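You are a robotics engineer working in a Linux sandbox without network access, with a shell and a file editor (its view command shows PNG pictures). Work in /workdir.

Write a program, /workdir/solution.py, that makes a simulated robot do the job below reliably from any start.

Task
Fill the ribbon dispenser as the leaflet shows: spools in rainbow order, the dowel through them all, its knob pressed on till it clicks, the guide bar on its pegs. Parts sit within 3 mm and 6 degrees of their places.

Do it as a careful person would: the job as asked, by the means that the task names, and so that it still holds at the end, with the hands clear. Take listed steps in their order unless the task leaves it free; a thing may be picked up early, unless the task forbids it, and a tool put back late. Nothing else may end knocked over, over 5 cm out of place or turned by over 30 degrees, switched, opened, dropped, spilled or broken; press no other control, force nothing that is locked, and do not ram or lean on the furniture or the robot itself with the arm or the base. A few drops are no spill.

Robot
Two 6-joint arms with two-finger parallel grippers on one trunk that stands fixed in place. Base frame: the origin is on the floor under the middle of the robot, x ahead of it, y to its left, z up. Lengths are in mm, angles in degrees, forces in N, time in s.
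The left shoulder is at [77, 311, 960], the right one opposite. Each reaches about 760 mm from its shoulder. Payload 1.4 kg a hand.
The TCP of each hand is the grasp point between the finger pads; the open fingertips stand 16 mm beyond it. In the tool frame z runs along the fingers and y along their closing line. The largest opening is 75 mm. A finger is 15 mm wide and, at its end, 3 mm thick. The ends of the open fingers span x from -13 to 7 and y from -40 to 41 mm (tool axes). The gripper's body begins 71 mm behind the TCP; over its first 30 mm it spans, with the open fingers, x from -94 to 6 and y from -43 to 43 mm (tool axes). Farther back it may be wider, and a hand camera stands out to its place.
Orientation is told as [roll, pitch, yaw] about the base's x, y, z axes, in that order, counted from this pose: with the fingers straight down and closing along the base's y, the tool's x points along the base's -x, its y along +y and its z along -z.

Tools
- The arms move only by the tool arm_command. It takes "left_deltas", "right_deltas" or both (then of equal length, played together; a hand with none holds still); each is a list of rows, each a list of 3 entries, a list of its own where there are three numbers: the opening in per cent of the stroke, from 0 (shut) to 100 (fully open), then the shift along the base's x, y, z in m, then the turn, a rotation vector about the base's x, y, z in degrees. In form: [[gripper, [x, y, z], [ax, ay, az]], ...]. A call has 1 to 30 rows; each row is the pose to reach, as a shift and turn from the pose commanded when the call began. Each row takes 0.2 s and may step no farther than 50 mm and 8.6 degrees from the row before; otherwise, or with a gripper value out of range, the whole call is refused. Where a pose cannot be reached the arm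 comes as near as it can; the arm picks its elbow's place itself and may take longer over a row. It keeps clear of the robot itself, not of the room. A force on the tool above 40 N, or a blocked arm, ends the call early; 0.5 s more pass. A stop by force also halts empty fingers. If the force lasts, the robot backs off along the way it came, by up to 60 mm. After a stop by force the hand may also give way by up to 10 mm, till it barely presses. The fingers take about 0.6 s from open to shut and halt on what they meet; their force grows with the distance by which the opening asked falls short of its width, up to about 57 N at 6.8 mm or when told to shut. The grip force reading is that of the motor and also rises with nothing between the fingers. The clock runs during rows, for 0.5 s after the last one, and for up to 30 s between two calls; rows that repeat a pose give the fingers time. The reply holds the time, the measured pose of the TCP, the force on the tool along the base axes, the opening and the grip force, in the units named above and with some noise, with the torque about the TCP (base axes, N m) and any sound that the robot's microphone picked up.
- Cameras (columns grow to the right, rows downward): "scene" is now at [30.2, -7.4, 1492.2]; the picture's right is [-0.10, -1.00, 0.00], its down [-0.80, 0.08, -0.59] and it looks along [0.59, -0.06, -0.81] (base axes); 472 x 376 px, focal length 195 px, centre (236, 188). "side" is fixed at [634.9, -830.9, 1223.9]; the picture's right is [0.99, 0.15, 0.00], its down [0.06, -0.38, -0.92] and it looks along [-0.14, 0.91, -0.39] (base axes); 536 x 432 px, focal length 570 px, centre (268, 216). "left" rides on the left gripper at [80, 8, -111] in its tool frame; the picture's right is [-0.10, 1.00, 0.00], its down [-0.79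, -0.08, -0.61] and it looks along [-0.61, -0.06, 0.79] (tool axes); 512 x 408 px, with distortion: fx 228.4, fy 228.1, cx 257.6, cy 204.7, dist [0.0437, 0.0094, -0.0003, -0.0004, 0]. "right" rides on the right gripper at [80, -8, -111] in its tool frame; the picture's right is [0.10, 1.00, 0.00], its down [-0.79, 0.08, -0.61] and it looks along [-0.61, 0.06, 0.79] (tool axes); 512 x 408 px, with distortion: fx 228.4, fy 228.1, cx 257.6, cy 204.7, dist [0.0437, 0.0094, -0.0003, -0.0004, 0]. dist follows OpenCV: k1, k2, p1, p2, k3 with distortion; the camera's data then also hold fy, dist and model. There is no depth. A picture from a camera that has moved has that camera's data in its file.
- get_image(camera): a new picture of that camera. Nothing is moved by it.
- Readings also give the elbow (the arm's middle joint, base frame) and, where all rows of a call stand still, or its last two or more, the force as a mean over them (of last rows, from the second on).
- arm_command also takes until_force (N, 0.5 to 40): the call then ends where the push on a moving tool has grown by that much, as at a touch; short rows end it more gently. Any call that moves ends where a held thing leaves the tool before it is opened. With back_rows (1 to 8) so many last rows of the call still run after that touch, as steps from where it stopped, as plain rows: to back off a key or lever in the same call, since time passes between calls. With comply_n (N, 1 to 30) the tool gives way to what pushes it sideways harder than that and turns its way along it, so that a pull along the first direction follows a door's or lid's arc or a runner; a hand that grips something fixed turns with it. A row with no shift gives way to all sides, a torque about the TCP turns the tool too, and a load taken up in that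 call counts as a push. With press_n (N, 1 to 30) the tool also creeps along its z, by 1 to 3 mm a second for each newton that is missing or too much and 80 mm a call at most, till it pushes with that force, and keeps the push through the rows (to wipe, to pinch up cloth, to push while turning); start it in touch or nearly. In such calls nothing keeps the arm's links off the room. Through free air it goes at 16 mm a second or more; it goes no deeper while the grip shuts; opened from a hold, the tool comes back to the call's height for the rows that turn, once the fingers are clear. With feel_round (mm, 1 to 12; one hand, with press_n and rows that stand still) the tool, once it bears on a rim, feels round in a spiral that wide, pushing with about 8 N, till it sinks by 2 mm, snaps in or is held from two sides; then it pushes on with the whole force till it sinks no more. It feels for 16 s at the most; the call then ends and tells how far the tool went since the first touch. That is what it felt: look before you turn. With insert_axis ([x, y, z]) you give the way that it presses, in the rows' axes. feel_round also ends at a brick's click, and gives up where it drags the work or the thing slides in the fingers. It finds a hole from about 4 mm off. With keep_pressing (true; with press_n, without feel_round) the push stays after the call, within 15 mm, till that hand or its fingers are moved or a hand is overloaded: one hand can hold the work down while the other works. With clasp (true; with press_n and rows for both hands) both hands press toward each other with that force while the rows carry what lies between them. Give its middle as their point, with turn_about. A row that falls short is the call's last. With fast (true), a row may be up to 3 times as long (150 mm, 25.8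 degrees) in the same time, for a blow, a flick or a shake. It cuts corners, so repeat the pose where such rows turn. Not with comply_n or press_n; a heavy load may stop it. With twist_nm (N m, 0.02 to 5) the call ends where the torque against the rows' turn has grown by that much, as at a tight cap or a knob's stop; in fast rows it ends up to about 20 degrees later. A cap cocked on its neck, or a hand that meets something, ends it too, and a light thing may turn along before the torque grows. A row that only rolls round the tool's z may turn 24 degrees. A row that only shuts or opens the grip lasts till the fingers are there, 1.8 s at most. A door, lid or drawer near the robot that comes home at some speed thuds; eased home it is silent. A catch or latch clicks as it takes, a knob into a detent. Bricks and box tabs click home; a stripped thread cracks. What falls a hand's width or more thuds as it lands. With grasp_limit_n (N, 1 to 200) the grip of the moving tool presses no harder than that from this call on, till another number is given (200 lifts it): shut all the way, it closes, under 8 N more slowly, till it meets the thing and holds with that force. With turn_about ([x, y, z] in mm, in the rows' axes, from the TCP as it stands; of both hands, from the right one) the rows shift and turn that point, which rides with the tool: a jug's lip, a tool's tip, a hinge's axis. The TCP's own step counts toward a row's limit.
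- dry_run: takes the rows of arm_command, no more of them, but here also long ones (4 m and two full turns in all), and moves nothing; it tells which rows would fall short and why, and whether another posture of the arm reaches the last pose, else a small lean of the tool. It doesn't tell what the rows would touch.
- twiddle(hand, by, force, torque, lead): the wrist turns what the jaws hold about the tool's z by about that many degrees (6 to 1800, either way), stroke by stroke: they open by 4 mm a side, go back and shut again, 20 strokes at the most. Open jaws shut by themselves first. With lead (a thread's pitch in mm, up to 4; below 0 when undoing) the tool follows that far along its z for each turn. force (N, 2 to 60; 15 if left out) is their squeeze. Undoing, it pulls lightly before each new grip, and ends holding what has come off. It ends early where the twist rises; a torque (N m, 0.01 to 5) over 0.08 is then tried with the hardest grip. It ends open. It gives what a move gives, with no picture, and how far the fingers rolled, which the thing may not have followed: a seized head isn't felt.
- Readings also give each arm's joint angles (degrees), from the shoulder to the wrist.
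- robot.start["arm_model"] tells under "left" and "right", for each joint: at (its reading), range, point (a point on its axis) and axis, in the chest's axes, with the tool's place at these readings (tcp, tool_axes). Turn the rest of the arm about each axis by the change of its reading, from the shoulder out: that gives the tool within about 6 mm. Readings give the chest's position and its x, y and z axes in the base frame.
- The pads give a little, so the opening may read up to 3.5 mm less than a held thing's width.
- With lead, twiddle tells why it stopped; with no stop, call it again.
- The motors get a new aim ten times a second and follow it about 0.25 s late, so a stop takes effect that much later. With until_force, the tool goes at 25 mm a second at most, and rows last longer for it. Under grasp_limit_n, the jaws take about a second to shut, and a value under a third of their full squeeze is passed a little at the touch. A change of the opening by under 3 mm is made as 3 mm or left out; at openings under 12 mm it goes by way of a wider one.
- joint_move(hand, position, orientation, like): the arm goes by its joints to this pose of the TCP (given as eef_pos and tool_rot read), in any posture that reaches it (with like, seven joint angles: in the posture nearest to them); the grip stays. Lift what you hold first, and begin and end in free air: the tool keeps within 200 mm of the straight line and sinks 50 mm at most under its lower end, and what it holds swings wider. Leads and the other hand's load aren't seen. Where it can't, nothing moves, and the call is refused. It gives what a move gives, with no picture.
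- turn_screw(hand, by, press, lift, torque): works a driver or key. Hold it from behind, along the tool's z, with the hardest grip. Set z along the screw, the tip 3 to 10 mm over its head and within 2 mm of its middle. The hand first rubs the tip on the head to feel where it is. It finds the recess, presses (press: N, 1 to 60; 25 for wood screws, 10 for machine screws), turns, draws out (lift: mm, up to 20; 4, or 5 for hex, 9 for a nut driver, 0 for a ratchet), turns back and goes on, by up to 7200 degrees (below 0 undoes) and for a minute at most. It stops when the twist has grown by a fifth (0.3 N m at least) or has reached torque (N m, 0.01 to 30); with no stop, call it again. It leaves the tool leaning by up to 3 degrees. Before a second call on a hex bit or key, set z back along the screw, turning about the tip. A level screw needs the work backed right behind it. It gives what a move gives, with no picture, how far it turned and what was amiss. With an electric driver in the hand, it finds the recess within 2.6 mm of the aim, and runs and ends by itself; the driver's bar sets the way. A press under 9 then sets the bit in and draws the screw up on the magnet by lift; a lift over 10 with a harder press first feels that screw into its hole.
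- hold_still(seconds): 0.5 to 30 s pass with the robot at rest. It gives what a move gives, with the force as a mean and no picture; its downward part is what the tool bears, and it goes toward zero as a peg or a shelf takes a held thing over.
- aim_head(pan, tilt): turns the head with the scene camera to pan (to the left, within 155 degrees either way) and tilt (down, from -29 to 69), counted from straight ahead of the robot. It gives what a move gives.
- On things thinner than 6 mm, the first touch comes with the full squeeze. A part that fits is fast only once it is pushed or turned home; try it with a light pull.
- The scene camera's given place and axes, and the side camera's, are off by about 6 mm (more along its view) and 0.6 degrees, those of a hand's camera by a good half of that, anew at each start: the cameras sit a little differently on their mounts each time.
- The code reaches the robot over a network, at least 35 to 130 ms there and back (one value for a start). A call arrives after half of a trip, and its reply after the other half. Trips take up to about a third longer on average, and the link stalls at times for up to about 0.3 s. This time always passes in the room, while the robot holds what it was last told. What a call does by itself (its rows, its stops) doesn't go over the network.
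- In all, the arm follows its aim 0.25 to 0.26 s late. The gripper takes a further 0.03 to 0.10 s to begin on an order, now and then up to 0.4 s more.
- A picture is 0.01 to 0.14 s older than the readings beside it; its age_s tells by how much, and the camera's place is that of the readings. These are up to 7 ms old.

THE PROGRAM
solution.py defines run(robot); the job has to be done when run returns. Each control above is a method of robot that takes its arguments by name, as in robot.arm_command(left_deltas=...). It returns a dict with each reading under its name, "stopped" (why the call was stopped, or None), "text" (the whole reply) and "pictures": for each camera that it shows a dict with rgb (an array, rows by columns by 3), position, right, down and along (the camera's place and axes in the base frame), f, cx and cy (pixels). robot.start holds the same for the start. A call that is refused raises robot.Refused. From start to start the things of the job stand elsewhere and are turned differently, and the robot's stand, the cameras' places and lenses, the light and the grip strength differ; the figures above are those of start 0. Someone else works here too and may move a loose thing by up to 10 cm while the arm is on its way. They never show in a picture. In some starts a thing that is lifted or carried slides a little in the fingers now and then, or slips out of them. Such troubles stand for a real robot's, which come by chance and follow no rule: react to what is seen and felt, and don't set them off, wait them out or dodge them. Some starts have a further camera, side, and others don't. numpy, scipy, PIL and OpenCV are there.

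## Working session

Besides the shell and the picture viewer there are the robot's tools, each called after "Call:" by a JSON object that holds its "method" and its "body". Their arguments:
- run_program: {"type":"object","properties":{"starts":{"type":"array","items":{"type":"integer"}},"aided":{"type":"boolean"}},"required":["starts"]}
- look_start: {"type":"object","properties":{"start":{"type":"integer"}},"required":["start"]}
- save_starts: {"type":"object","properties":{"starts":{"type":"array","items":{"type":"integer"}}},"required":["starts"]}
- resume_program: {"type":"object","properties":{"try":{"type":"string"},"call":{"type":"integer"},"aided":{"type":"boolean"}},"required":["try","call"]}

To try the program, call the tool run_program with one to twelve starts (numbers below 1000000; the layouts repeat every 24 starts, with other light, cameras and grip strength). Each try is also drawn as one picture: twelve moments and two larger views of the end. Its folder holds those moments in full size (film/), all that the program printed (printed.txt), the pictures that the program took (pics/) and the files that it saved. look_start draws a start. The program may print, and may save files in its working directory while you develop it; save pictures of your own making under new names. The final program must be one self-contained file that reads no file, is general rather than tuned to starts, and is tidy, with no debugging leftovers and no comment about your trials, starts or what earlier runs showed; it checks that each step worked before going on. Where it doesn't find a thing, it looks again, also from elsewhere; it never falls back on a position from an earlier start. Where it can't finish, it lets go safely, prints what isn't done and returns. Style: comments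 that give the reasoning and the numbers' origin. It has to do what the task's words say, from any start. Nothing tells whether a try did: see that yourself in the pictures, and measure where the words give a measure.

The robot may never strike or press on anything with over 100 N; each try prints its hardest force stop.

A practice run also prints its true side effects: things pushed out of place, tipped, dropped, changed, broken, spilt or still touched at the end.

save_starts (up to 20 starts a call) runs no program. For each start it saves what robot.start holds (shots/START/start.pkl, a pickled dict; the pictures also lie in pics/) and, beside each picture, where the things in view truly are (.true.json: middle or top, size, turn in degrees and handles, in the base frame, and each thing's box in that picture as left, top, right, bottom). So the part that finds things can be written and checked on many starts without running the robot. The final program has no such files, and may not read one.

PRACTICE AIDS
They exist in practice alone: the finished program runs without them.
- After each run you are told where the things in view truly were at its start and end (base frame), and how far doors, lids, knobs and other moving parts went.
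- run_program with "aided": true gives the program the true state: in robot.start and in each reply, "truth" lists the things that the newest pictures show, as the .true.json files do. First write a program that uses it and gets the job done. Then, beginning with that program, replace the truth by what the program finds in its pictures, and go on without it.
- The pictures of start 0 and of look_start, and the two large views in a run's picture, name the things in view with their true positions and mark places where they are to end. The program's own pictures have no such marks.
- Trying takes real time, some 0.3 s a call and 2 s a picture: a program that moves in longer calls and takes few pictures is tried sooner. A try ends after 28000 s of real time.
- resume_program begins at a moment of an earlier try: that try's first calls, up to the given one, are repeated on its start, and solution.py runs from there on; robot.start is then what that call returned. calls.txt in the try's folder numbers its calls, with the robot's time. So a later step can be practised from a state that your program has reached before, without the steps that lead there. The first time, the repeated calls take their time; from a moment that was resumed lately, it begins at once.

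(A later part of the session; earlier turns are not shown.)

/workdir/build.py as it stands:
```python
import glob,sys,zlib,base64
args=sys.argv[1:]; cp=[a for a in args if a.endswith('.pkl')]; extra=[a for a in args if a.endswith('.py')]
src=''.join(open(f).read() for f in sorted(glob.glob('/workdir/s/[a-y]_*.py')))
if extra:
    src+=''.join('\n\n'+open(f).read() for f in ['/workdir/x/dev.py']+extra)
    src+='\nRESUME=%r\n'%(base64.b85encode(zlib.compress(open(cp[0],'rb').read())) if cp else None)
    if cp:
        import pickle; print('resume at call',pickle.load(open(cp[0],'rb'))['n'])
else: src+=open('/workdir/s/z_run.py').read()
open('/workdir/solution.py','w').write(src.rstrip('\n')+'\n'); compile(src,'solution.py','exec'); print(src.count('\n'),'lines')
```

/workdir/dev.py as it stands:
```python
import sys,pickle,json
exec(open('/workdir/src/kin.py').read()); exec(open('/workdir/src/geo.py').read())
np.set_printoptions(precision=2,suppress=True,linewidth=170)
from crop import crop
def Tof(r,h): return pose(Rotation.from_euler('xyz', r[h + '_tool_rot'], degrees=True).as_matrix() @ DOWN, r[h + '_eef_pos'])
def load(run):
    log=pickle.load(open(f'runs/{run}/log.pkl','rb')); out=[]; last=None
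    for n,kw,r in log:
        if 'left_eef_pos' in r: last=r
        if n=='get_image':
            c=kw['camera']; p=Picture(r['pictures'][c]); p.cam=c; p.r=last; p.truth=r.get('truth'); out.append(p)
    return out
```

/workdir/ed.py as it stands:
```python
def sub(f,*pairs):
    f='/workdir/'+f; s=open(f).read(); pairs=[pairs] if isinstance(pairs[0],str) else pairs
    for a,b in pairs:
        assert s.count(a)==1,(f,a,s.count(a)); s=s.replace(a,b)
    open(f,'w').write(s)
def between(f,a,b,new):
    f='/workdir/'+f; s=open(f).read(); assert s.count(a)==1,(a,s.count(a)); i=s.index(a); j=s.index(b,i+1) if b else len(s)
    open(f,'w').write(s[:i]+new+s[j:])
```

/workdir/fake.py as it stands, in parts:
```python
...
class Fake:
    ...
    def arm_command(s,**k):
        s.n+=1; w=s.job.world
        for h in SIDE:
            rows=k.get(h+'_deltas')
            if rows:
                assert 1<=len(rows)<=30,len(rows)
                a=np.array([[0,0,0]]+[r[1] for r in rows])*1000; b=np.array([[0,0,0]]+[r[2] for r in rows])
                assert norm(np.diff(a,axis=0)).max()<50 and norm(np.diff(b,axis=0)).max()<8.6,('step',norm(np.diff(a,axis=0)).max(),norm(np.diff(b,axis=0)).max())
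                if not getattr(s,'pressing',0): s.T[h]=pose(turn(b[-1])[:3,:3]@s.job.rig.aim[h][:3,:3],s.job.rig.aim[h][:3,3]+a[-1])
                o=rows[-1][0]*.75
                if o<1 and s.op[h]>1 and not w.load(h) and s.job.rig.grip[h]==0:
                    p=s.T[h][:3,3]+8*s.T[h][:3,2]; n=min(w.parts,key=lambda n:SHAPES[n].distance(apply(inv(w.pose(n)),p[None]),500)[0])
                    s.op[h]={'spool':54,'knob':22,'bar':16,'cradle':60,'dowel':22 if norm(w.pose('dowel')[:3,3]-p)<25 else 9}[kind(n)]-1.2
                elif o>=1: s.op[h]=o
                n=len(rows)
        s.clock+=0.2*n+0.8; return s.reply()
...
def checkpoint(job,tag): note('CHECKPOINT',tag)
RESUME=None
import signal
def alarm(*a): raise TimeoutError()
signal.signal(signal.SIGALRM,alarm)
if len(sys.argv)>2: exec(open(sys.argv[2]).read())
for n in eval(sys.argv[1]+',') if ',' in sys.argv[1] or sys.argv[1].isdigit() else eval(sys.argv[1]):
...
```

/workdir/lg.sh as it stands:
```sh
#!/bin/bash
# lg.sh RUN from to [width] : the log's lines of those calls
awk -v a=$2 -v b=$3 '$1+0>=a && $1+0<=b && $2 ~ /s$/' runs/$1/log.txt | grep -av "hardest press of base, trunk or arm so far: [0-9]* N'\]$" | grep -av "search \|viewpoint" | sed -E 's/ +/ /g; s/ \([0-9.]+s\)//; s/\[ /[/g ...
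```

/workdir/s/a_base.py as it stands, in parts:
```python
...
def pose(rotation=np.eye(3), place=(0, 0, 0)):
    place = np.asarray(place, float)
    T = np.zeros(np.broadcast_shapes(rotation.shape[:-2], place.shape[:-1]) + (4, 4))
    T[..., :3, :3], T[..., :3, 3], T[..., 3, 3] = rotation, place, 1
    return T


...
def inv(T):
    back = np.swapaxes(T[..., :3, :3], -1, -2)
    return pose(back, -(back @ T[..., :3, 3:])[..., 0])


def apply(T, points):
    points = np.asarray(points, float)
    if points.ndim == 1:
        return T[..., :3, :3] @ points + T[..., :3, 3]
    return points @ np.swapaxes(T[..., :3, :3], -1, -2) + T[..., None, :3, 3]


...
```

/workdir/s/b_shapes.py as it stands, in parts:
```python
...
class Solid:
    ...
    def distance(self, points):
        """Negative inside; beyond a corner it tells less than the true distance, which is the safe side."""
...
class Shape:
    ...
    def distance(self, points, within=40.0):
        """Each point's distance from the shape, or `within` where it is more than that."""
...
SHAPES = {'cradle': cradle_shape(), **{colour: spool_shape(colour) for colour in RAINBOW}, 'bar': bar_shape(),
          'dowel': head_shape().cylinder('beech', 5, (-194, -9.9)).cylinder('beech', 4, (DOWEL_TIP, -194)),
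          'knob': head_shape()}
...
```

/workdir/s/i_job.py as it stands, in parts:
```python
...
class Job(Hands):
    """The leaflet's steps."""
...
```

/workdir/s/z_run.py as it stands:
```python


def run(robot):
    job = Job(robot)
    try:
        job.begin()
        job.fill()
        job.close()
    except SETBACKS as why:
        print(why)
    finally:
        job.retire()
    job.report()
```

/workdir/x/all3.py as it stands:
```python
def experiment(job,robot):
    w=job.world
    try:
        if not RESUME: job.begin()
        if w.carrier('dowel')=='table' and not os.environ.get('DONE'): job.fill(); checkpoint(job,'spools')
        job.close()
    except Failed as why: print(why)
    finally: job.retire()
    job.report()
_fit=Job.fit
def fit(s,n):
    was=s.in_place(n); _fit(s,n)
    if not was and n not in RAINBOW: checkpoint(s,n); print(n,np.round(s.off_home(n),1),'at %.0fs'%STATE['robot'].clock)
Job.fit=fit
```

```bash
cd /workdir; export OMP_NUM_THREADS=1; cat > /tmp/e.py <<'E'
from ed import *
sub('fake.py', "n=min(w.parts,key=lambda n:SHAPES[n].distance(apply(inv(w.pose(n)),p[None]),500)[0])", "n=STATE['closing']")
sub('fake.py', "RESUME=None\n", "RESUME=None\n_co=Job.close_on\ndef fco(s,hand,name,*a): STATE['closing']=name; return _co(s,hand,name,*a)\nJob.close_on=fco\n")
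E
python3 - < /tmp/e.py; (DONE=6 T=500 timeout 560 python3 fake.py 16 x/all3.py > /tmp/f16.txt 2>&1 &) ; DONE=6 T=400 timeout 560 python3 fake.py 18 x/all3.py 2>&1 | tail -20; grep -a -A45 "slide_cradle" /tmp/fake18.txt | cut -c1-130 | head -90; cat /tmp/f16.txt
```

```text
--- layout 18
dowel [1.1 0. ] at 158s
knob [0. 0.] at 315s
bar [2. 0.] at 408s
The dispenser is filled.
sim 416s real 83s calls 180 wall 147
 66   158s slide_cradle
 66   158s fetch bar
 66   158s search ['bar']
 66   158s park right
 67   163s close_on left bar 16 0
 67   163s approach left bar
 69   169s look l ('bar',)
 70   171s slide l err [-0. -0. -0.] 0.0° F [0. 0. 0.]
 71   172s look l ('bar',)
 72   174s slide l err [-0. -0. -0.] 0.0° F [0. 0. 0.]
 73   175s set_grip l 0 -> 14.8
 74   177s set_down left
 75   179s look l ('bar',)
 75   179s park right
 77   183s look l ('bar',)
 78   185s slide l err [-0. -0. -0.] 0.0° F [0. 0. 0.]
 79   187s slide l err [-0. -0. -0.] 0.0° F [0. 0. 0.]
 79   187s let_go left 22.8
 80   188s set_grip l 22.8 -> 22.799999999999997
 82   192s look l ('bar',)
 82   192s park right
 82   192s close_on left cradle 60 0
 82   192s approach left cradle
 85   200s look l ('cradle',)
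 86   202s slide l err [-0. -0. -0.] 0.0° F [0. 0. 0.]
 87   203s look l ('cradle',)
 88   205s slide l err [-0. -0. -0.] 0.0° F [0. 0. 0.]
 89   206s set_grip l 0 -> 58.8
 90   208s look l ('cradle',)
 93   215s look l ('cradle',)
 93   215s let_go left 75.0
 94   216s set_grip l 75.0 -> 75.0
 95   218s inspect cradle
 95   218s viewpoint l worth 1.77 moves 24 eye [  2.44  -4.27 215.04]
 95   218s viewpoint r worth -0.65 moves 138 eye [ 214.04 -130.96  213.85]
 97   222s look l ('cradle',)
 97   222s fetch knob ['left']
 97   222s search ['knob']
 97   222s inspect knob
 97   222s viewpoint l worth 5.28 moves 40 eye [ -0.37   6.54 226.53]
 97   222s viewpoint r worth 0.67 moves 27 eye [ 740.85 -486.38  394.6 ]
 99   226s look l ('knob',)
 99   226s park right
 99   226s close_on left knob 22 0
 99   226s approach left knob
101   232s look l ('knob',)
--
137   315s slide_cradle
137   315s park right
139   322s close_on left cradle 60 0
139   322s approach left cradle
143   333s look l ('cradle',)
144   335s slide l err [-0. -0. -0.] 0.0° F [0. 0. 0.]
145   336s look l ('cradle',)
146   338s slide l err [-0. -0.  0.] 0.0° F [0. 0. 0.]
147   339s set_grip l 0 -> 58.8
148   341s look l ('cradle',)
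151   348s look l ('cradle',)
151   348s let_go left 75.0
152   349s set_grip l 75.0 -> 75.0
153   351s inspect cradle
153   351s viewpoint l worth 1.69 moves 42 eye [ -4.86   6.42 219.4 ]
153   351s viewpoint r worth 0.80 moves 169 eye [  45.68 -211.45  150.  ]
155   355s look l ('cradle',)
155   355s search ['cradle']
155   355s search ['bar']
155   355s fetch bar
155   355s search ['bar']
155   355s park right
155   355s close_on left bar 16 0
155   355s approach left bar
157   360s look l ('bar',)
158   362s slide l err [-0. -0. -0.] 0.0° F [0. 0. 0.]
159   364s look l ('bar',)
160   366s slide l err [-0. -0.  0.] 0.0° F [0. 0. 0.]
161   367s set_grip l 0 -> 14.8
162   369s seat_for bar held [-2.7  0.  12. ] axis [-1.    0.    0.09] seat [  0. -35.  18.]
162   369s approach left cradle
164   373s look l ('cradle',)
165   375s slide l err [-0. -0.  0.] 0.0° F [0. 0. 0.]
166   377s look l ('bar',)
166   377s viewpoint r worth 0.55 moves 173 eye [  84.66 -295.39  225.38]
168   383s look r ('cradle', 'bar')
168   383s watch bar out -0.0 org [-0. 16.] tip [-0. 16.] sd [0.03 0.02 0.04] cradle [427. 458.]
169   385s slide l err [-0. -0. -0.] 0.0° F [0. 0. 0.]
170   386s look l ('bar',)
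173   399s look l ('bar',)
173   399s viewpoint r worth 1.03 moves 0 eye [  84.66 -295.39  231.83]
174   401s look r ('cradle', 'bar')
174   401s watch bar out -0.0 org [-0.   4.7] tip [-0.   4.7] sd [0.11 0.12 0.02] cradle [427. 458.]
--- layout 16
dowel [1.1 0. ] at 148s
knob [0. 0.] at 298s
bar [2. 0.] at 393s
The dispenser is filled.
sim 405s real 80s calls 174 wall 123
```

```bash
cd /workdir; cp -r s old/s_025; python3 build.py x/all3.py
```

```text
2746 lines
```

Call:
{"method": "run_program", "body": {"starts": [112,114,113,110,115,116,119,121,122,123,124,125], "aided": true}}

```text
start 112: the program ran to its end; ended at 787 s after 313 calls; force stops 0; side effects: none; picture: runs/025_start112/film.png
truly, at the start (base frame, mm): dispenser cradle middle [376.0, 406.0, 773.0], turned -20.0 degrees; red satin spool middle [512.0, 224.0, 774.0], turned -95.0 degrees; orange satin spool middle [48.0, 519.0, 774.0], turned -102.0 degrees; yellow satin spool middle [153.0, 497.0, 774.0], turned 78.0 degrees; green satin spool middle [458.0, 229.0, 774.0], turned 84.0 degrees; blue satin spool middle [101.0, 508.0, 774.0], turned -102.0 degrees; purple satin spool middle [566.0, 219.0, 774.0], turned 84.0 degrees; spool dowel middle [651.0, 386.0, 759.0], turned 19.0 degrees; guide bar middle [298.0, 366.0, 750.0], turned -28.0 degrees; spool holder middle [101.0, 508.0, 749.0], turned -12.0 degrees; ribbon dispenser leaflet middle [528.0, 661.0, 873.0], turned -33.0 degrees; spool holder middle [512.0, 224.0, 749.0], turned -6.0 degrees; dowel rest middle [654.0, 386.0, 751.0], turned -8.0 degrees
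truly, at the end (base frame, mm): dispenser cradle middle [373.0, 406.0, 773.0], turned -21.0 degrees; red satin spool middle [312.0, 442.0, 777.0], turned 69.0 degrees; orange satin spool middle [337.0, 432.0, 777.0], turned -111.0 degrees; yellow satin spool middle [363.0, 421.0, 777.0], turned -111.0 degrees; green satin spool middle [391.0, 411.0, 777.0], turned 69.0 degrees; blue satin spool middle [415.0, 401.0, 777.0], turned 69.0 degrees; purple satin spool middle [442.0, 391.0, 777.0], turned -111.0 degrees; spool dowel middle [381.0, 414.0, 776.0], turned 69.0 degrees; guide bar middle [360.0, 373.0, 758.0], turned -21.0 degrees; end knob middle [281.0, 453.0, 776.0], turned -111.0 degrees; spool holder middle [100.0, 504.0, 749.0], turned -12.0 degrees; spool holder middle [512.0, 224.0, 749.0], turned -6.0 degrees
dowel [0.9 0. ] at 500s
knob [0. 0.] at 691s
bar [0.4 0.8] at 778s
The dispenser is filled.
real 1981s, 105 looks, 313 calls

start 114: the program ran to its end; ended at 774 s after 330 calls; force stops 0; side effects: none; picture: runs/025_start114/film.png
truly, at the start (base frame, mm): dispenser cradle middle [427.0, 458.0, 773.0], turned -26.0 degrees; red satin spool middle [618.0, 260.0, 774.0], turned -135.0 degrees; orange satin spool middle [109.0, 551.0, 774.0], turned -90.0 degrees; yellow satin spool middle [217.0, 551.0, 774.0], turned 90.0 degrees; green satin spool middle [580.0, 299.0, 774.0], turned 44.0 degrees; blue satin spool middle [163.0, 551.0, 774.0], turned -90.0 degrees; purple satin spool middle [655.0, 221.0, 774.0], turned 44.0 degrees; spool dowel middle [669.0, 423.0, 759.0], turned -7.0 degrees; guide bar middle [261.0, 438.0, 750.0], turned -7.0 degrees; end knob middle [327.0, 576.0, 750.0], turned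 -27.0 degrees; spool holder middle [163.0, 551.0, 749.0], turned 0.0 degrees
truly, at the end (base frame, mm): dispenser cradle middle [425.0, 463.0, 773.0], turned -27.0 degrees; red satin spool middle [367.0, 505.0, 777.0], turned -117.0 degrees; orange satin spool middle [392.0, 493.0, 777.0], turned 63.0 degrees; yellow satin spool middle [418.0, 480.0, 777.0], turned 63.0 degrees; green satin spool middle [443.0, 467.0, 777.0], turned 63.0 degrees; blue satin spool middle [468.0, 455.0, 777.0], turned 63.0 degrees; purple satin spool middle [492.0, 442.0, 777.0], turned 63.0 degrees; spool dowel middle [434.0, 471.0, 776.0], turned 63.0 degrees; guide bar middle [410.0, 432.0, 758.0], turned -27.0 degrees; end knob middle [338.0, 519.0, 776.0], turned 63.0 degrees; spool holder middle [163.0, 549.0, 749.0], turned 0.0 degrees
dowel [1.2 0.1] at 478s
knob [0. 0.] at 677s
bar [0.7 1.2] at 764s
The dispenser is filled.
real 2003s, 132 looks, 330 calls

start 113: the program ran to its end; ended at 782 s after 320 calls; force stops 0; side effects: none; picture: runs/025_start113/film.png
truly, at the start (base frame, mm): dispenser cradle middle [398.0, 398.0, 773.0], turned -22.0 degrees; red satin spool middle [555.0, 193.0, 774.0], turned -126.0 degrees; orange satin spool middle [201.0, 550.0, 774.0], turned -105.0 degrees; yellow satin spool middle [305.0, 521.0, 774.0], turned 75.0 degrees; green satin spool middle [512.0, 225.0, 774.0], turned 54.0 degrees; blue satin spool middle [253.0, 535.0, 774.0], turned -105.0 degrees; purple satin spool middle [599.0, 161.0, 774.0], turned 54.0 degrees; spool dowel middle [655.0, 333.0, 759.0], turned 8.0 degrees; guide bar middle [368.0, 302.0, 750.0], turned -20.0 degrees; end knob middle [219.0, 619.0, 750.0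], turned 116.0 degrees; spool holder middle [253.0, 535.0, 749.0], turned -15.0 degrees; spool holder middle [555.0, 193.0, 749.0], turned -36.0 degrees; dowel rest middle [658.0, 332.0, 751.0], turned -19.0 degrees
truly, at the end (base frame, mm): dispenser cradle middle [400.0, 394.0, 773.0], turned -24.0 degrees; red satin spool middle [339.0, 432.0, 777.0], turned -114.0 degrees; orange satin spool middle [365.0, 422.0, 777.0], turned 66.0 degrees; yellow satin spool middle [392.0, 409.0, 777.0], turned -114.0 degrees; green satin spool middle [416.0, 398.0, 777.0], turned -114.0 degrees; blue satin spool middle [442.0, 387.0, 777.0], turned -114.0 degrees; purple satin spool middle [468.0, 376.0, 777.0], turned 66.0 degrees; spool dowel middle [408.0, 402.0, 776.0], turned 66.0 degrees; guide bar middle [385.0, 361.0, 758.0], turned -24.0 degrees; end knob middle [310.0, 445.0, 776.0], turned -114.0 degrees; spool holder middle [252.0, 533.0, 749.0], turned -14.0 degrees
dowel [1.  0.1] at 466s
knob [0. 0.] at 673s
bar [0.4 0.7] at 772s
The dispenser is filled.
real 1971s, 112 looks, 320 calls

start 110: the program ran to its end; ended at 621 s after 252 calls; force stops 0; side effects: none; picture: runs/025_start110/film.png
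truly, at the start (base frame, mm): dispenser cradle middle [511.0, 68.0, 773.0], turned -57.0 degrees; red satin spool middle [469.0, -195.0, 774.0], turned -160.0 degrees; orange satin spool middle [388.0, 360.0, 774.0], turned -166.0 degrees; yellow satin spool middle [414.0, 255.0, 774.0], turned 14.0 degrees; green satin spool middle [450.0, -144.0, 774.0], turned 20.0 degrees; blue satin spool middle [401.0, 308.0, 774.0], turned -166.0 degrees; purple satin spool middle [487.0, -246.0, 774.0], turned 20.0 degrees; spool dowel middle [681.0, -161.0, 759.0], turned -57.0 degrees; guide bar middle [403.0, 31.0, 750.0], turned -50.0 degrees; end knob middle [522.0, 329.0, 750.0], turned 89.0 degrees; spool holder middle [401.0, 308.0, 749.0], turned -76.0 degrees; grooved post middle [507.0, -548.0, 814.0], turned -79.0 degrees; grooved post middle [558.0, -538.0, 814.0], turned -79.0 degrees; grooved post middle [609.0, -528.0, 814.0], turned -79.0 degrees; post stand middle [583.0, -533.0, 751.0], turned 11.0 degrees; spool holder middle [469.0, -195.0, 749.0], turned -70.0 degrees
truly, at the end (base frame, mm): dispenser cradle middle [510.0, 77.0, 773.0], turned -76.0 degrees; red satin spool middle [503.0, 148.0, 777.0], turned 14.0 degrees; orange satin spool middle [511.0, 121.0, 777.0], turned 14.0 degrees; yellow satin spool middle [517.0, 93.0, 777.0], turned -166.0 degrees; green satin spool middle [524.0, 65.0, 777.0], turned -166.0 degrees; blue satin spool middle [531.0, 40.0, 777.0], turned 14.0 degrees; purple satin spool middle [538.0, 11.0, 777.0], turned 14.0 degrees; spool dowel middle [522.0, 75.0, 776.0], turned -166.0 degrees; guide bar middle [476.0, 68.0, 758.0], turned -76.0 degrees; end knob middle [496.0, 179.0, 776.0], turned -166.0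 degrees; spool holder middle [397.0, 307.0, 749.0], turned -76.0 degrees; spool holder middle [467.0, -196.0, 749.0], turned -70.0 degrees; grooved post middle [507.0, -548.0, 814.0], turned -79.0 degrees; grooved post middle [558.0, -538.0, 814.0], turned -79.0 degrees
dowel [0.5 0. ] at 424s
knob [0. 0.] at 549s
bar [0.2 0.5] at 612s
The dispenser is filled.
real 1696s, 84 looks, 252 calls

start 115: the program ran to its end; ended at 671 s after 278 calls; force stops 0; side effects: none; picture: runs/025_start115/film.png
truly, at the start (base frame, mm): dispenser cradle middle [530.0, 143.0, 773.0], turned -89.0 degrees; red satin spool middle [521.0, -109.0, 774.0], turned -143.0 degrees; orange satin spool middle [408.0, 441.0, 774.0], turned 173.0 degrees; yellow satin spool middle [395.0, 334.0, 774.0], turned -7.0 degrees; green satin spool middle [489.0, -66.0, 774.0], turned 37.0 degrees; blue satin spool middle [401.0, 388.0, 774.0], turned 173.0 degrees; purple satin spool middle [554.0, -152.0, 774.0], turned 37.0 degrees; spool dowel middle [686.0, -9.0, 759.0], turned -36.0 degrees; guide bar middle [430.0, 150.0, 750.0], turned -89.0 degrees; end knob middle [351.0, 275.0, 750.0], turned 176.0 degrees; spool holder middle [521.0, -109.0, 749.0], turned -53.0 degrees; spool holder middle [401.0, 388.0, 749.0], turned -97.0 degrees; dowel rest middle [688.0, -12.0, 751.0], turned -64.0 degrees; grooved post middle [542.0, -442.0, 814.0], turned -79.0 degrees
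truly, at the end (base frame, mm): dispenser cradle middle [531.0, 153.0, 773.0], turned -81.0 degrees; red satin spool middle [530.0, 225.0, 777.0], turned 9.0 degrees; orange satin spool middle [535.0, 197.0, 777.0], turned 9.0 degrees; yellow satin spool middle [540.0, 169.0, 777.0], turned 9.0 degrees; green satin spool middle [544.0, 141.0, 777.0], turned 9.0 degrees; blue satin spool middle [548.0, 114.0, 777.0], turned 9.0 degrees; purple satin spool middle [553.0, 86.0, 777.0], turned 9.0 degrees; spool dowel middle [542.0, 151.0, 776.0], turned 9.0 degrees; guide bar middle [496.0, 148.0, 758.0], turned 100.0 degrees; end knob middle [525.0, 256.0, 776.0], turned 9.0 degrees; spool holder middle [398.0, 388.0, 749.0], turned -97.0 degrees; grooved post middle [542.0, -442.0, 814.0], turned -79.0 degrees; grooved post middle [593.0, -432.0, 814.0], turned -79.0 degrees
dowel [0.9 0. ] at 470s
knob [0. 0.] at 595s
bar [0.3 0.4] at 660s
The dispenser is filled.
real 1765s, 95 looks, 278 calls

start 116: the program ran to its end; ended at 594 s after 235 calls; force stops 0; side effects: none; picture: runs/025_start116/film.png
truly, at the start (base frame, mm): dispenser cradle middle [480.0, 73.0, 773.0], turned -70.0 degrees; red satin spool middle [480.0, -147.0, 774.0], turned -131.0 degrees; orange satin spool middle [412.0, 336.0, 774.0], turned -136.0 degrees; yellow satin spool middle [486.0, 258.0, 774.0], turned 44.0 degrees; green satin spool middle [440.0, -111.0, 774.0], turned 48.0 degrees; blue satin spool middle [449.0, 297.0, 774.0], turned -136.0 degrees; purple satin spool middle [520.0, -183.0, 774.0], turned 48.0 degrees; spool dowel middle [684.0, -156.0, 759.0], turned -60.0 degrees; guide bar middle [376.0, 94.0, 750.0], turned -73.0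 degrees; end knob middle [366.0, 441.0, 750.0], turned -62.0 degrees; grooved post middle [507.0, -548.0, 814.0], turned -79.0 degrees; grooved post middle [558.0, -538.0, 814.0], turned -79.0 degrees; spool holder middle [449.0, 297.0, 749.0], turned -46.0 degrees; grooved post middle [609.0, -528.0, 814.0], turned -79.0 degrees; post stand middle [583.0, -533.0, 751.0], turned 11.0 degrees; grooved post middle [660.0, -518.0, 814.0], turned -79.0 degrees
truly, at the end (base frame, mm): dispenser cradle middle [477.0, 78.0, 773.0], turned -69.0 degrees; red satin spool middle [462.0, 148.0, 777.0], turned 21.0 degrees; orange satin spool middle [472.0, 121.0, 777.0], turned -159.0 degrees; yellow satin spool middle [483.0, 96.0, 777.0], turned 21.0 degrees; green satin spool middle [492.0, 69.0, 777.0], turned 21.0 degrees; blue satin spool middle [502.0, 44.0, 777.0], turned 21.0 degrees; purple satin spool middle [512.0, 16.0, 777.0], turned 21.0 degrees; spool dowel middle [489.0, 79.0, 776.0], turned 21.0 degrees; guide bar middle [444.0, 66.0, 758.0], turned -69.0 degrees; end knob middle [451.0, 179.0, 776.0], turned 21.0 degrees; spool holder middle [447.0, 295.0, 749.0], turned -47.0 degrees; grooved post middle [507.0, -548.0, 814.0], turned -79.0 degrees; spool holder middle [480.0, -148.0, 749.0], turned -42.0 degrees; grooved post middle [558.0, -538.0, 814.0], turned -79.0 degrees
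dowel [0.6 0.1] at 411s
knob [0. 0.] at 510s
bar [0.5 1. ] at 581s
The dispenser is filled.
real 1627s, 77 looks, 235 calls

start 119: the program ran to its end; ended at 861 s after 341 calls; force stops 0; side effects: none; picture: runs/025_start119/film.png
truly, at the start (base frame, mm): dispenser cradle middle [389.0, 375.0, 773.0], turned -43.0 degrees; red satin spool middle [585.0, 184.0, 774.0], turned -145.0 degrees; orange satin spool middle [145.0, 527.0, 774.0], turned -125.0 degrees; yellow satin spool middle [233.0, 465.0, 774.0], turned 55.0 degrees; green satin spool middle [554.0, 229.0, 774.0], turned 35.0 degrees; blue satin spool middle [189.0, 496.0, 774.0], turned -125.0 degrees; purple satin spool middle [616.0, 140.0, 774.0], turned 35.0 degrees; spool dowel middle [700.0, 370.0, 759.0], turned -6.0 degrees; guide bar middle [372.0, 292.0, 750.0], turned -49.0 degrees; end knob middle [317.0, 600.0, 750.0], turned -39.0 degrees; spool holder middle [189.0, 496.0, 749.0], turned -35.0 degrees; spool holder middle [585.0, 184.0, 749.0], turned -55.0 degrees
truly, at the end (base frame, mm): dispenser cradle middle [384.0, 374.0, 773.0], turned -44.0 degrees; red satin spool middle [341.0, 432.0, 777.0], turned -134.0 degrees; orange satin spool middle [362.0, 411.0, 777.0], turned 46.0 degrees; yellow satin spool middle [381.0, 392.0, 777.0], turned -134.0 degrees; green satin spool middle [401.0, 372.0, 777.0], turned -134.0 degrees; blue satin spool middle [421.0, 354.0, 777.0], turned 46.0 degrees; purple satin spool middle [441.0, 334.0, 777.0], turned -134.0 degrees; spool dowel middle [394.0, 379.0, 776.0], turned 46.0 degrees; guide bar middle [359.0, 349.0, 758.0], turned -44.0 degrees; end knob middle [317.0, 454.0, 776.0], turned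 46.0 degrees; spool holder middle [187.0, 494.0, 749.0], turned -35.0 degrees
dowel [0.8 0.1] at 536s
knob [0. 0.] at 742s
bar [0.4 0.3] at 851s
The dispenser is filled.
real 2090s, 111 looks, 341 calls

start 121: the program ran to its end; ended at 706 s after 276 calls; force stops 0; side effects: none; picture: runs/025_start121/film.png
truly, at the start (base frame, mm): dispenser cradle middle [498.0, 187.0, 773.0], turned -86.0 degrees; red satin spool middle [491.0, -77.0, 774.0], turned -157.0 degrees; orange satin spool middle [443.0, 445.0, 774.0], turned 177.0 degrees; yellow satin spool middle [436.0, 337.0, 774.0], turned -3.0 degrees; green satin spool middle [470.0, -27.0, 774.0], turned 23.0 degrees; blue satin spool middle [440.0, 391.0, 774.0], turned 176.0 degrees; purple satin spool middle [512.0, -126.0, 774.0], turned 23.0 degrees; spool dowel middle [675.0, 4.0, 759.0], turned -47.0 degrees; guide bar middle [424.0, 123.0, 750.0], turned -85.0 degrees; end knob middle [597.0, 491.0, 750.0], turned -51.0 degrees; grooved post middle [542.0, -442.0, 814.0], turned -79.0 degrees; grooved post middle [593.0, -432.0, 814.0], turned -79.0 degrees; spool holder middle [440.0, 391.0, 749.0], turned -93.0 degrees; grooved post middle [644.0, -422.0, 814.0], turned -79.0 degrees; post stand middle [619.0, -427.0, 751.0], turned 11.0 degrees; crown frame middle [603.0, -567.0, 749.0], turned -74.0 degrees
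truly, at the end (base frame, mm): dispenser cradle middle [525.0, 198.0, 773.0], turned -77.0 degrees; red satin spool middle [520.0, 269.0, 777.0], turned -167.0 degrees; orange satin spool middle [527.0, 241.0, 777.0], turned 13.0 degrees; yellow satin spool middle [533.0, 214.0, 777.0], turned -156.0 degrees; green satin spool middle [539.0, 187.0, 777.0], turned -167.0 degrees; blue satin spool middle [545.0, 160.0, 777.0], turned -167.0 degrees; purple satin spool middle [551.0, 133.0, 777.0], turned -167.0 degrees; spool dowel middle [537.0, 196.0, 776.0], turned 13.0 degrees; guide bar middle [491.0, 190.0, 758.0], turned -77.0 degrees; end knob middle [513.0, 300.0, 776.0], turned 13.0 degrees; spool holder middle [437.0, 391.0, 749.0], turned -93.0 degrees; grooved post middle [542.0, -442.0, 814.0], turned -79.0 degrees; grooved post middle [593.0, -432.0, 814.0], turned -79.0 degrees
dowel [1. 0.] at 511s
knob [0. 0.] at 637s
bar [1.1 1.3] at 694s
The dispenser is filled.
real 1802s, 94 looks, 276 calls

start 122: the program ran to its end; ended at 832 s after 326 calls; force stops 0; side effects: none; picture: runs/025_start122/film.png
truly, at the start (base frame, mm): dispenser cradle middle [368.0, 359.0, 773.0], turned -30.0 degrees; red satin spool middle [569.0, 200.0, 774.0], turned -146.0 degrees; orange satin spool middle [62.0, 558.0, 774.0], turned -150.0 degrees; yellow satin spool middle [116.0, 464.0, 774.0], turned 30.0 degrees; green satin spool middle [539.0, 245.0, 774.0], turned 34.0 degrees; blue satin spool middle [89.0, 511.0, 774.0], turned -151.0 degrees; purple satin spool middle [599.0, 155.0, 774.0], turned 34.0 degrees; spool dowel middle [588.0, 383.0, 759.0], turned -10.0 degrees; guide bar middle [398.0, 243.0, 750.0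], turned -43.0 degrees; end knob middle [125.0, 681.0, 750.0], turned -164.0 degrees; spool holder middle [89.0, 511.0, 749.0], turned -60.0 degrees; spool holder middle [569.0, 200.0, 749.0], turned -56.0 degrees; ribbon dispenser leaflet middle [477.0, 670.0, 873.0], turned -34.0 degrees
truly, at the end (base frame, mm): dispenser cradle middle [370.0, 359.0, 773.0], turned -31.0 degrees; red satin spool middle [315.0, 404.0, 777.0], turned -121.0 degrees; orange satin spool middle [339.0, 390.0, 777.0], turned 59.0 degrees; yellow satin spool middle [363.0, 376.0, 777.0], turned 59.0 degrees; green satin spool middle [388.0, 360.0, 777.0], turned -121.0 degrees; blue satin spool middle [411.0, 347.0, 777.0], turned -121.0 degrees; purple satin spool middle [436.0, 332.0, 777.0], turned -121.0 degrees; spool dowel middle [379.0, 366.0, 776.0], turned 59.0 degrees; guide bar middle [353.0, 328.0, 758.0], turned -31.0 degrees; end knob middle [287.0, 420.0, 776.0], turned -121.0 degrees; spool holder middle [87.0, 510.0, 749.0], turned -61.0 degrees
dowel [1. 0.] at 555s
knob [0. 0.] at 730s
bar [0.7 0.6] at 822s
The dispenser is filled.
real 2080s, 114 looks, 326 calls

start 123: the program ran to its end; ended at 837 s after 331 calls; force stops 0; side effects: none; picture: runs/025_start123/film.png
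truly, at the start (base frame, mm): dispenser cradle middle [538.0, 92.0, 773.0], turned -73.0 degrees; red satin spool middle [529.0, -188.0, 774.0], turned -170.0 degrees; orange satin spool middle [448.0, 347.0, 774.0], turned -172.0 degrees; yellow satin spool middle [463.0, 240.0, 774.0], turned 8.0 degrees; green satin spool middle [520.0, -135.0, 774.0], turned 9.0 degrees; blue satin spool middle [455.0, 293.0, 774.0], turned -172.0 degrees; purple satin spool middle [538.0, -241.0, 774.0], turned 9.0 degrees; spool dowel middle [723.0, -181.0, 759.0], turned -40.0 degrees; guide bar middle [471.0, 69.0, 750.0], turned -84.0 degrees; end knob middle [726.0, 312.0, 750.0], turned -67.0 degrees; spool holder middle [455.0, 293.0, 749.0], turned -82.0 degrees; spool holder middle [529.0, -188.0, 749.0], turned -81.0 degrees
truly, at the end (base frame, mm): dispenser cradle middle [561.0, 112.0, 773.0], turned -81.0 degrees; red satin spool middle [561.0, 183.0, 777.0], turned 9.0 degrees; orange satin spool middle [566.0, 156.0, 777.0], turned 9.0 degrees; yellow satin spool middle [570.0, 129.0, 777.0], turned 9.0 degrees; green satin spool middle [574.0, 100.0, 777.0], turned -171.0 degrees; blue satin spool middle [579.0, 74.0, 777.0], turned 9.0 degrees; purple satin spool middle [583.0, 44.0, 777.0], turned 9.0 degrees; spool dowel middle [572.0, 110.0, 776.0], turned 9.0 degrees; guide bar middle [659.0, 257.0, 748.0], turned -114.0 degrees; end knob middle [556.0, 216.0, 776.0], turned 9.0 degrees; spool holder middle [454.0, 293.0, 749.0], turned -82.0 degrees; spool holder middle [528.0, -188.0, 749.0], turned -81.0 degrees
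purple: the right hand was held up 8 mm short
dowel [0.8 0. ] at 523s
knob [0. 0.] at 707s
bar: no grasp for the bar
bar: no grasp for the bar
bar: no grasp for the bar
bar: no grasp for the bar
bar: no grasp for the bar
bar: no grasp for the bar
bar: no grasp for the bar
bar: no grasp for the bar
bar: given up
Not done: bar
real 1948s, 106 looks, 331 calls

start 124: the program ran to its end; ended at 778 s after 316 calls; force stops 0; side effects: none; picture: runs/025_start124/film.png
truly, at the start (base frame, mm): dispenser cradle middle [431.0, 370.0, 773.0], turned -44.0 degrees; red satin spool middle [665.0, 210.0, 774.0], turned -111.0 degrees; orange satin spool middle [125.0, 501.0, 774.0], turned -98.0 degrees; yellow satin spool middle [232.0, 485.0, 774.0], turned 82.0 degrees; green satin spool middle [615.0, 229.0, 774.0], turned 69.0 degrees; blue satin spool middle [178.0, 493.0, 774.0], turned -98.0 degrees; purple satin spool middle [716.0, 191.0, 774.0], turned 69.0 degrees; spool dowel middle [686.0, 366.0, 759.0], turned 0.0 degrees; guide bar middle [389.0, 304.0, 750.0], turned -36.0 degrees; end knob middle [328.0, 601.0, 750.0], turned -140.0 degrees; spool holder middle [178.0, 493.0, 749.0], turned -8.0 degrees
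truly, at the end (base frame, mm): dispenser cradle middle [429.0, 369.0, 773.0], turned -45.0 degrees; red satin spool middle [386.0, 426.0, 777.0], turned -135.0 degrees; orange satin spool middle [406.0, 407.0, 777.0], turned -135.0 degrees; yellow satin spool middle [426.0, 387.0, 777.0], turned -135.0 degrees; green satin spool middle [447.0, 366.0, 777.0], turned -135.0 degrees; blue satin spool middle [465.0, 347.0, 777.0], turned -135.0 degrees; purple satin spool middle [487.0, 327.0, 777.0], turned 45.0 degrees; spool dowel middle [439.0, 373.0, 776.0], turned 45.0 degrees; guide bar middle [404.0, 344.0, 758.0], turned -45.0 degrees; end knob middle [364.0, 449.0, 776.0], turned -135.0 degrees; spool holder middle [178.0, 491.0, 749.0], turned -8.0 degrees
dowel: the dowel is stuck 3 mm short
dowel [1.  0.2] at 511s
knob [0. 0.] at 687s
bar [0.2 0.7] at 769s
The dispenser is filled.
real 1910s, 109 looks, 316 calls

start 125: the program ran to its end; ended at 662 s after 264 calls; force stops 0; side effects: none; picture: runs/025_start125/film.png
truly, at the start (base frame, mm): dispenser cradle middle [520.0, 144.0, 773.0], turned -63.0 degrees; red satin spool middle [515.0, -164.0, 774.0], turned -143.0 degrees; orange satin spool middle [425.0, 395.0, 774.0], turned -178.0 degrees; yellow satin spool middle [429.0, 287.0, 774.0], turned 2.0 degrees; green satin spool middle [483.0, -121.0, 774.0], turned 37.0 degrees; blue satin spool middle [427.0, 341.0, 774.0], turned -178.0 degrees; purple satin spool middle [548.0, -207.0, 774.0], turned 37.0 degrees; spool dowel middle [660.0, -67.0, 759.0], turned -41.0 degrees; guide bar middle [426.0, 100.0, 750.0], turned -58.0 degrees; end knob middle [542.0, 295.0, 750.0], turned -139.0 degrees;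 spool holder middle [427.0, 341.0, 749.0], turned -88.0 degrees; grooved post middle [542.0, -513.0, 814.0], turned -79.0 degrees; grooved post middle [593.0, -503.0, 814.0], turned -79.0 degrees; grooved post middle [644.0, -493.0, 814.0], turned -79.0 degrees; post stand middle [619.0, -498.0, 751.0], turned 11.0 degrees; spool holder middle [515.0, -164.0, 749.0], turned -53.0 degrees
truly, at the end (base frame, mm): dispenser cradle middle [521.0, 150.0, 773.0], turned -82.0 degrees; red satin spool middle [523.0, 222.0, 777.0], turned 8.0 degrees; orange satin spool middle [526.0, 194.0, 777.0], turned 8.0 degrees; yellow satin spool middle [530.0, 166.0, 777.0], turned 8.0 degrees; green satin spool middle [534.0, 139.0, 777.0], turned -172.0 degrees; blue satin spool middle [538.0, 111.0, 777.0], turned 8.0 degrees; purple satin spool middle [542.0, 83.0, 777.0], turned 8.0 degrees; spool dowel middle [533.0, 147.0, 776.0], turned 8.0 degrees; guide bar middle [486.0, 145.0, 758.0], turned -82.0 degrees; end knob middle [518.0, 253.0, 776.0], turned 8.0 degrees; spool holder middle [424.0, 341.0, 749.0], turned -88.0 degrees; grooved post middle [542.0, -513.0, 814.0], turned -79.0 degrees; spool holder middle [513.0, -166.0, 749.0], turned -53.0 degrees
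dowel [0.6 0. ] at 438s
knob [0. 0.] at 575s
bar [0.4 1.4] at 652s
The dispenser is filled.
real 1709s, 86 looks, 264 calls
```

```bash
cd /workdir; ./lg.sh 025_start123 205 340 170 | grep -av "set_grip\|park\|slide " | head -120
```

```text
205 517s look#63 l ('cradle', 'dowel') cra 0.83/89, bar 1.00/166 MISS dowel
205 517s watch dowel out 0.1 org [0.5 0. ] tip [0.5 0. ] sd [0.97 0.51 0.69] cradle [537.9 97.5] TRUE [0.4 -0.8 -0.2]
205 517s let_go right 30.8
208 523s look#64 r ('dowel',) cra 0.83/104, bar 0.92/77, dow 0.76/21
208 523s CHECKPOINT dowel
208 523s PRINT dowel [0.8 0. ] at 523s
208 523s slide_cradle
208 523s fetch bar
209 542s close_on left bar 16 0
209 542s approach left bar
212 549s look#65 l ('bar',) cra 0.82/151, bar 0.77/241
214 553s look#66 l ('bar',) cra 0.91/110, bar 0.78/238
217 560s set_down left
218 560s look#67 l ('bar',) cra 0.86/146, bar 0.95/174
220 570s look#68 l ('bar',) bar 0.97/177, kno 0.92/25
222 575s let_go left 23.3
225 579s look#69 l ('bar',) bar 0.93/139, kno 0.93/14
225 579s close_on left cradle 60 0
225 579s approach left cradle
227 585s look#70 l ('cradle',) cra 0.85/180, bar 0.87/114, dow 0.91/23
229 588s look#71 l ('cradle',) cra 0.80/132, bar 0.98/97, dow 0.78/18
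232 594s look#72 l ('cradle',) cra 0.74/82, bar 0.98/83, dow 0.76/21
235 600s look#73 l ('cradle',) cra 0.62/84, bar 0.94/107, dow 0.81/21
235 600s let_go left 75.0
237 605s inspect cradle
240 610s look#74 l ('cradle',) cra 0.88/211, 
240 610s fetch knob ['left']
240 610s inspect knob
243 617s look#75 l ('knob',) cra 0.65/57, bar 0.77/142, kno 1.00/14
243 617s close_on left knob 22 0
243 617s approach left knob
247 631s look#76 l ('knob',) bar 0.98/164, kno 0.90/21
249 634s look#77 l ('knob',) bar 0.98/137, kno 0.78/18
252 640s seat_for knob held [-1.6 0. 10.5] axis [0.71 0. 0.7 ] seat [-102. 11. 37.]
252 640s approach left cradle
256 648s look#78 l ('cradle',) cra 0.89/80 !15, bar 0.81/178, dow 0.70/20, kno 0.85/20
258 652s look#79 l ('knob',) cra 0.96/77, bar 0.78/197, dow 0.59/17, kno 0.90/20
261 660s look#80 r ('cradle', 'knob') cra 0.90/203, bar 0.75/80, dow 0.62/21 MISS knob
261 660s watch knob out -25.4 org [-1.2 -2. ] tip [-1.2 -1.9] sd [0.35 0.44 1.2 ] cradle [564.1 106.2] TRUE [-25.7 -0.1 -2.2]
262 660s look#81 r ('cradle', 'knob') cra 0.91/209, bar 0.77/83, dow 0.55/20, kno 0.83/12
262 660s watch knob out -25.3 org [-1. -2.2] tip [-1. -2.1] sd [0.24 0.29 0.41] cradle [564. 106.2] TRUE [-25.7 -0.1 -2.2]
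262 660s grip_dowel ['right'] [(<<run_path>.Grasps object at 0x7efe16d3c910>, [])] 20.0
262 660s close_on right dowel 22 0
262 660s approach right dowel
264 668s look#82 r ('dowel',) cra 0.98/91, dow 0.97/32
266 671s look#83 r ('dowel',) cra 0.99/92, dow 0.88/34
269 675s look#84 r ('cradle',) cra 0.98/83, dow 0.94/16
270 675s look#85 l ('knob',) cra 0.94/77, bar 0.78/196, dow 0.67/18, kno 1.00/16
272 679s look#86 l ('knob', 'cradle') cra 0.95/82, bar 0.81/192, dow 0.62/21, kno 0.91/22
273 687s hook l knob at [-5.6 -0.7 -1.2] TRUE [-5.6 -0.9 -1.2]
275 692s look#87 l ('knob', 'cradle') cra 0.94/70, bar 0.84/173, kno 0.87/15
276 692s look#88 r ('cradle',) cra 0.96/80, 
276 692s knob_out 1.7 knob at [-1.8 -0.8 -0.2] TRUE [-2.6 -0.5 -0.2]
276 692s squeeze left 20.0
277 699s REPLY ['heard: snap']
277 699s let_go left 32
280 702s look#89 r ('cradle',) cra 0.97/78, bar 0.93/15
280 702s let_go right 30.8
283 707s look#90 r ('dowel',) cra 1.00/87, bar 1.00/16, dow 0.97/32
283 707s CHECKPOINT knob
283 707s PRINT knob [0. 0.] at 707s
283 707s fetch bar
283 707s inspect bar
287 715s look#91 l ('bar',) cra 0.78/49, bar 0.97/194, kno 0.93/41
287 715s PRINT bar: no grasp for the bar
287 715s inspect bar
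290 721s look#92 l ('bar',) bar 1.00/58
290 721s fetch bar
290 721s inspect bar
293 725s look#93 l ('bar',) cra 0.73/41, bar 0.98/193, kno 0.92/38
293 725s PRINT bar: no grasp for the bar
295 736s inspect bar
297 740s look#94 l ('bar',) cra 0.84/111, bar 0.88/169, kno 1.00/45
297 740s fetch bar
297 740s inspect bar
299 744s look#95 l ('bar',) cra 0.79/164, bar 0.99/196, kno 1.00/41
299 744s PRINT bar: no grasp for the bar
300 750s inspect bar
302 754s look#96 l ('bar',) cra 0.72/76, bar 0.94/178, kno 1.00/38
302 754s fetch bar
302 754s inspect bar
304 757s look#97 l ('bar',) cra 0.69/77, bar 0.96/196, kno 0.95/39
304 757s PRINT bar: no grasp for the bar
305 764s inspect bar
307 769s look#98 l ('bar',) cra 0.84/172, bar 0.80/157, kno 1.00/44
307 769s fetch bar
307 769s inspect bar
309 774s look#99 l ('bar',) cra 0.68/53, bar 0.99/199, kno 0.97/38
309 774s PRINT bar: no grasp for the bar
310 781s inspect bar
312 785s look#100 l ('bar',) cra 0.88/144, bar 0.76/156, kno 1.00/46
312 785s fetch bar
312 785s inspect bar
315 792s look#101 l ('bar',) cra 0.71/49, bar 0.99/201, kno 0.86/14
315 792s PRINT bar: no grasp for the bar
316 798s inspect bar
319 804s look#102 l ('bar',) cra 0.84/154, bar 0.82/176, kno 1.00/43
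319 804s fetch bar
319 804s inspect bar
322 811s look#103 l ('bar',) cra 0.78/100, bar 0.97/196, kno 1.00/38
322 811s PRINT bar: no grasp for the bar
324 819s inspect bar
327 825s look#104 l ('bar',) cra 0.84/166, bar 0.81/201, kno 1.00/44
327 825s fetch bar
327 825s inspect bar
329 829s look#105 l ('bar',) cra 0.65/54, bar 0.93/196, kno 1.00/38
329 829s PRINT bar: no grasp for the bar
329 829s PRINT bar: given up
331 837s PRINT Not done: bar
331 837s CHECKPOINT end
```

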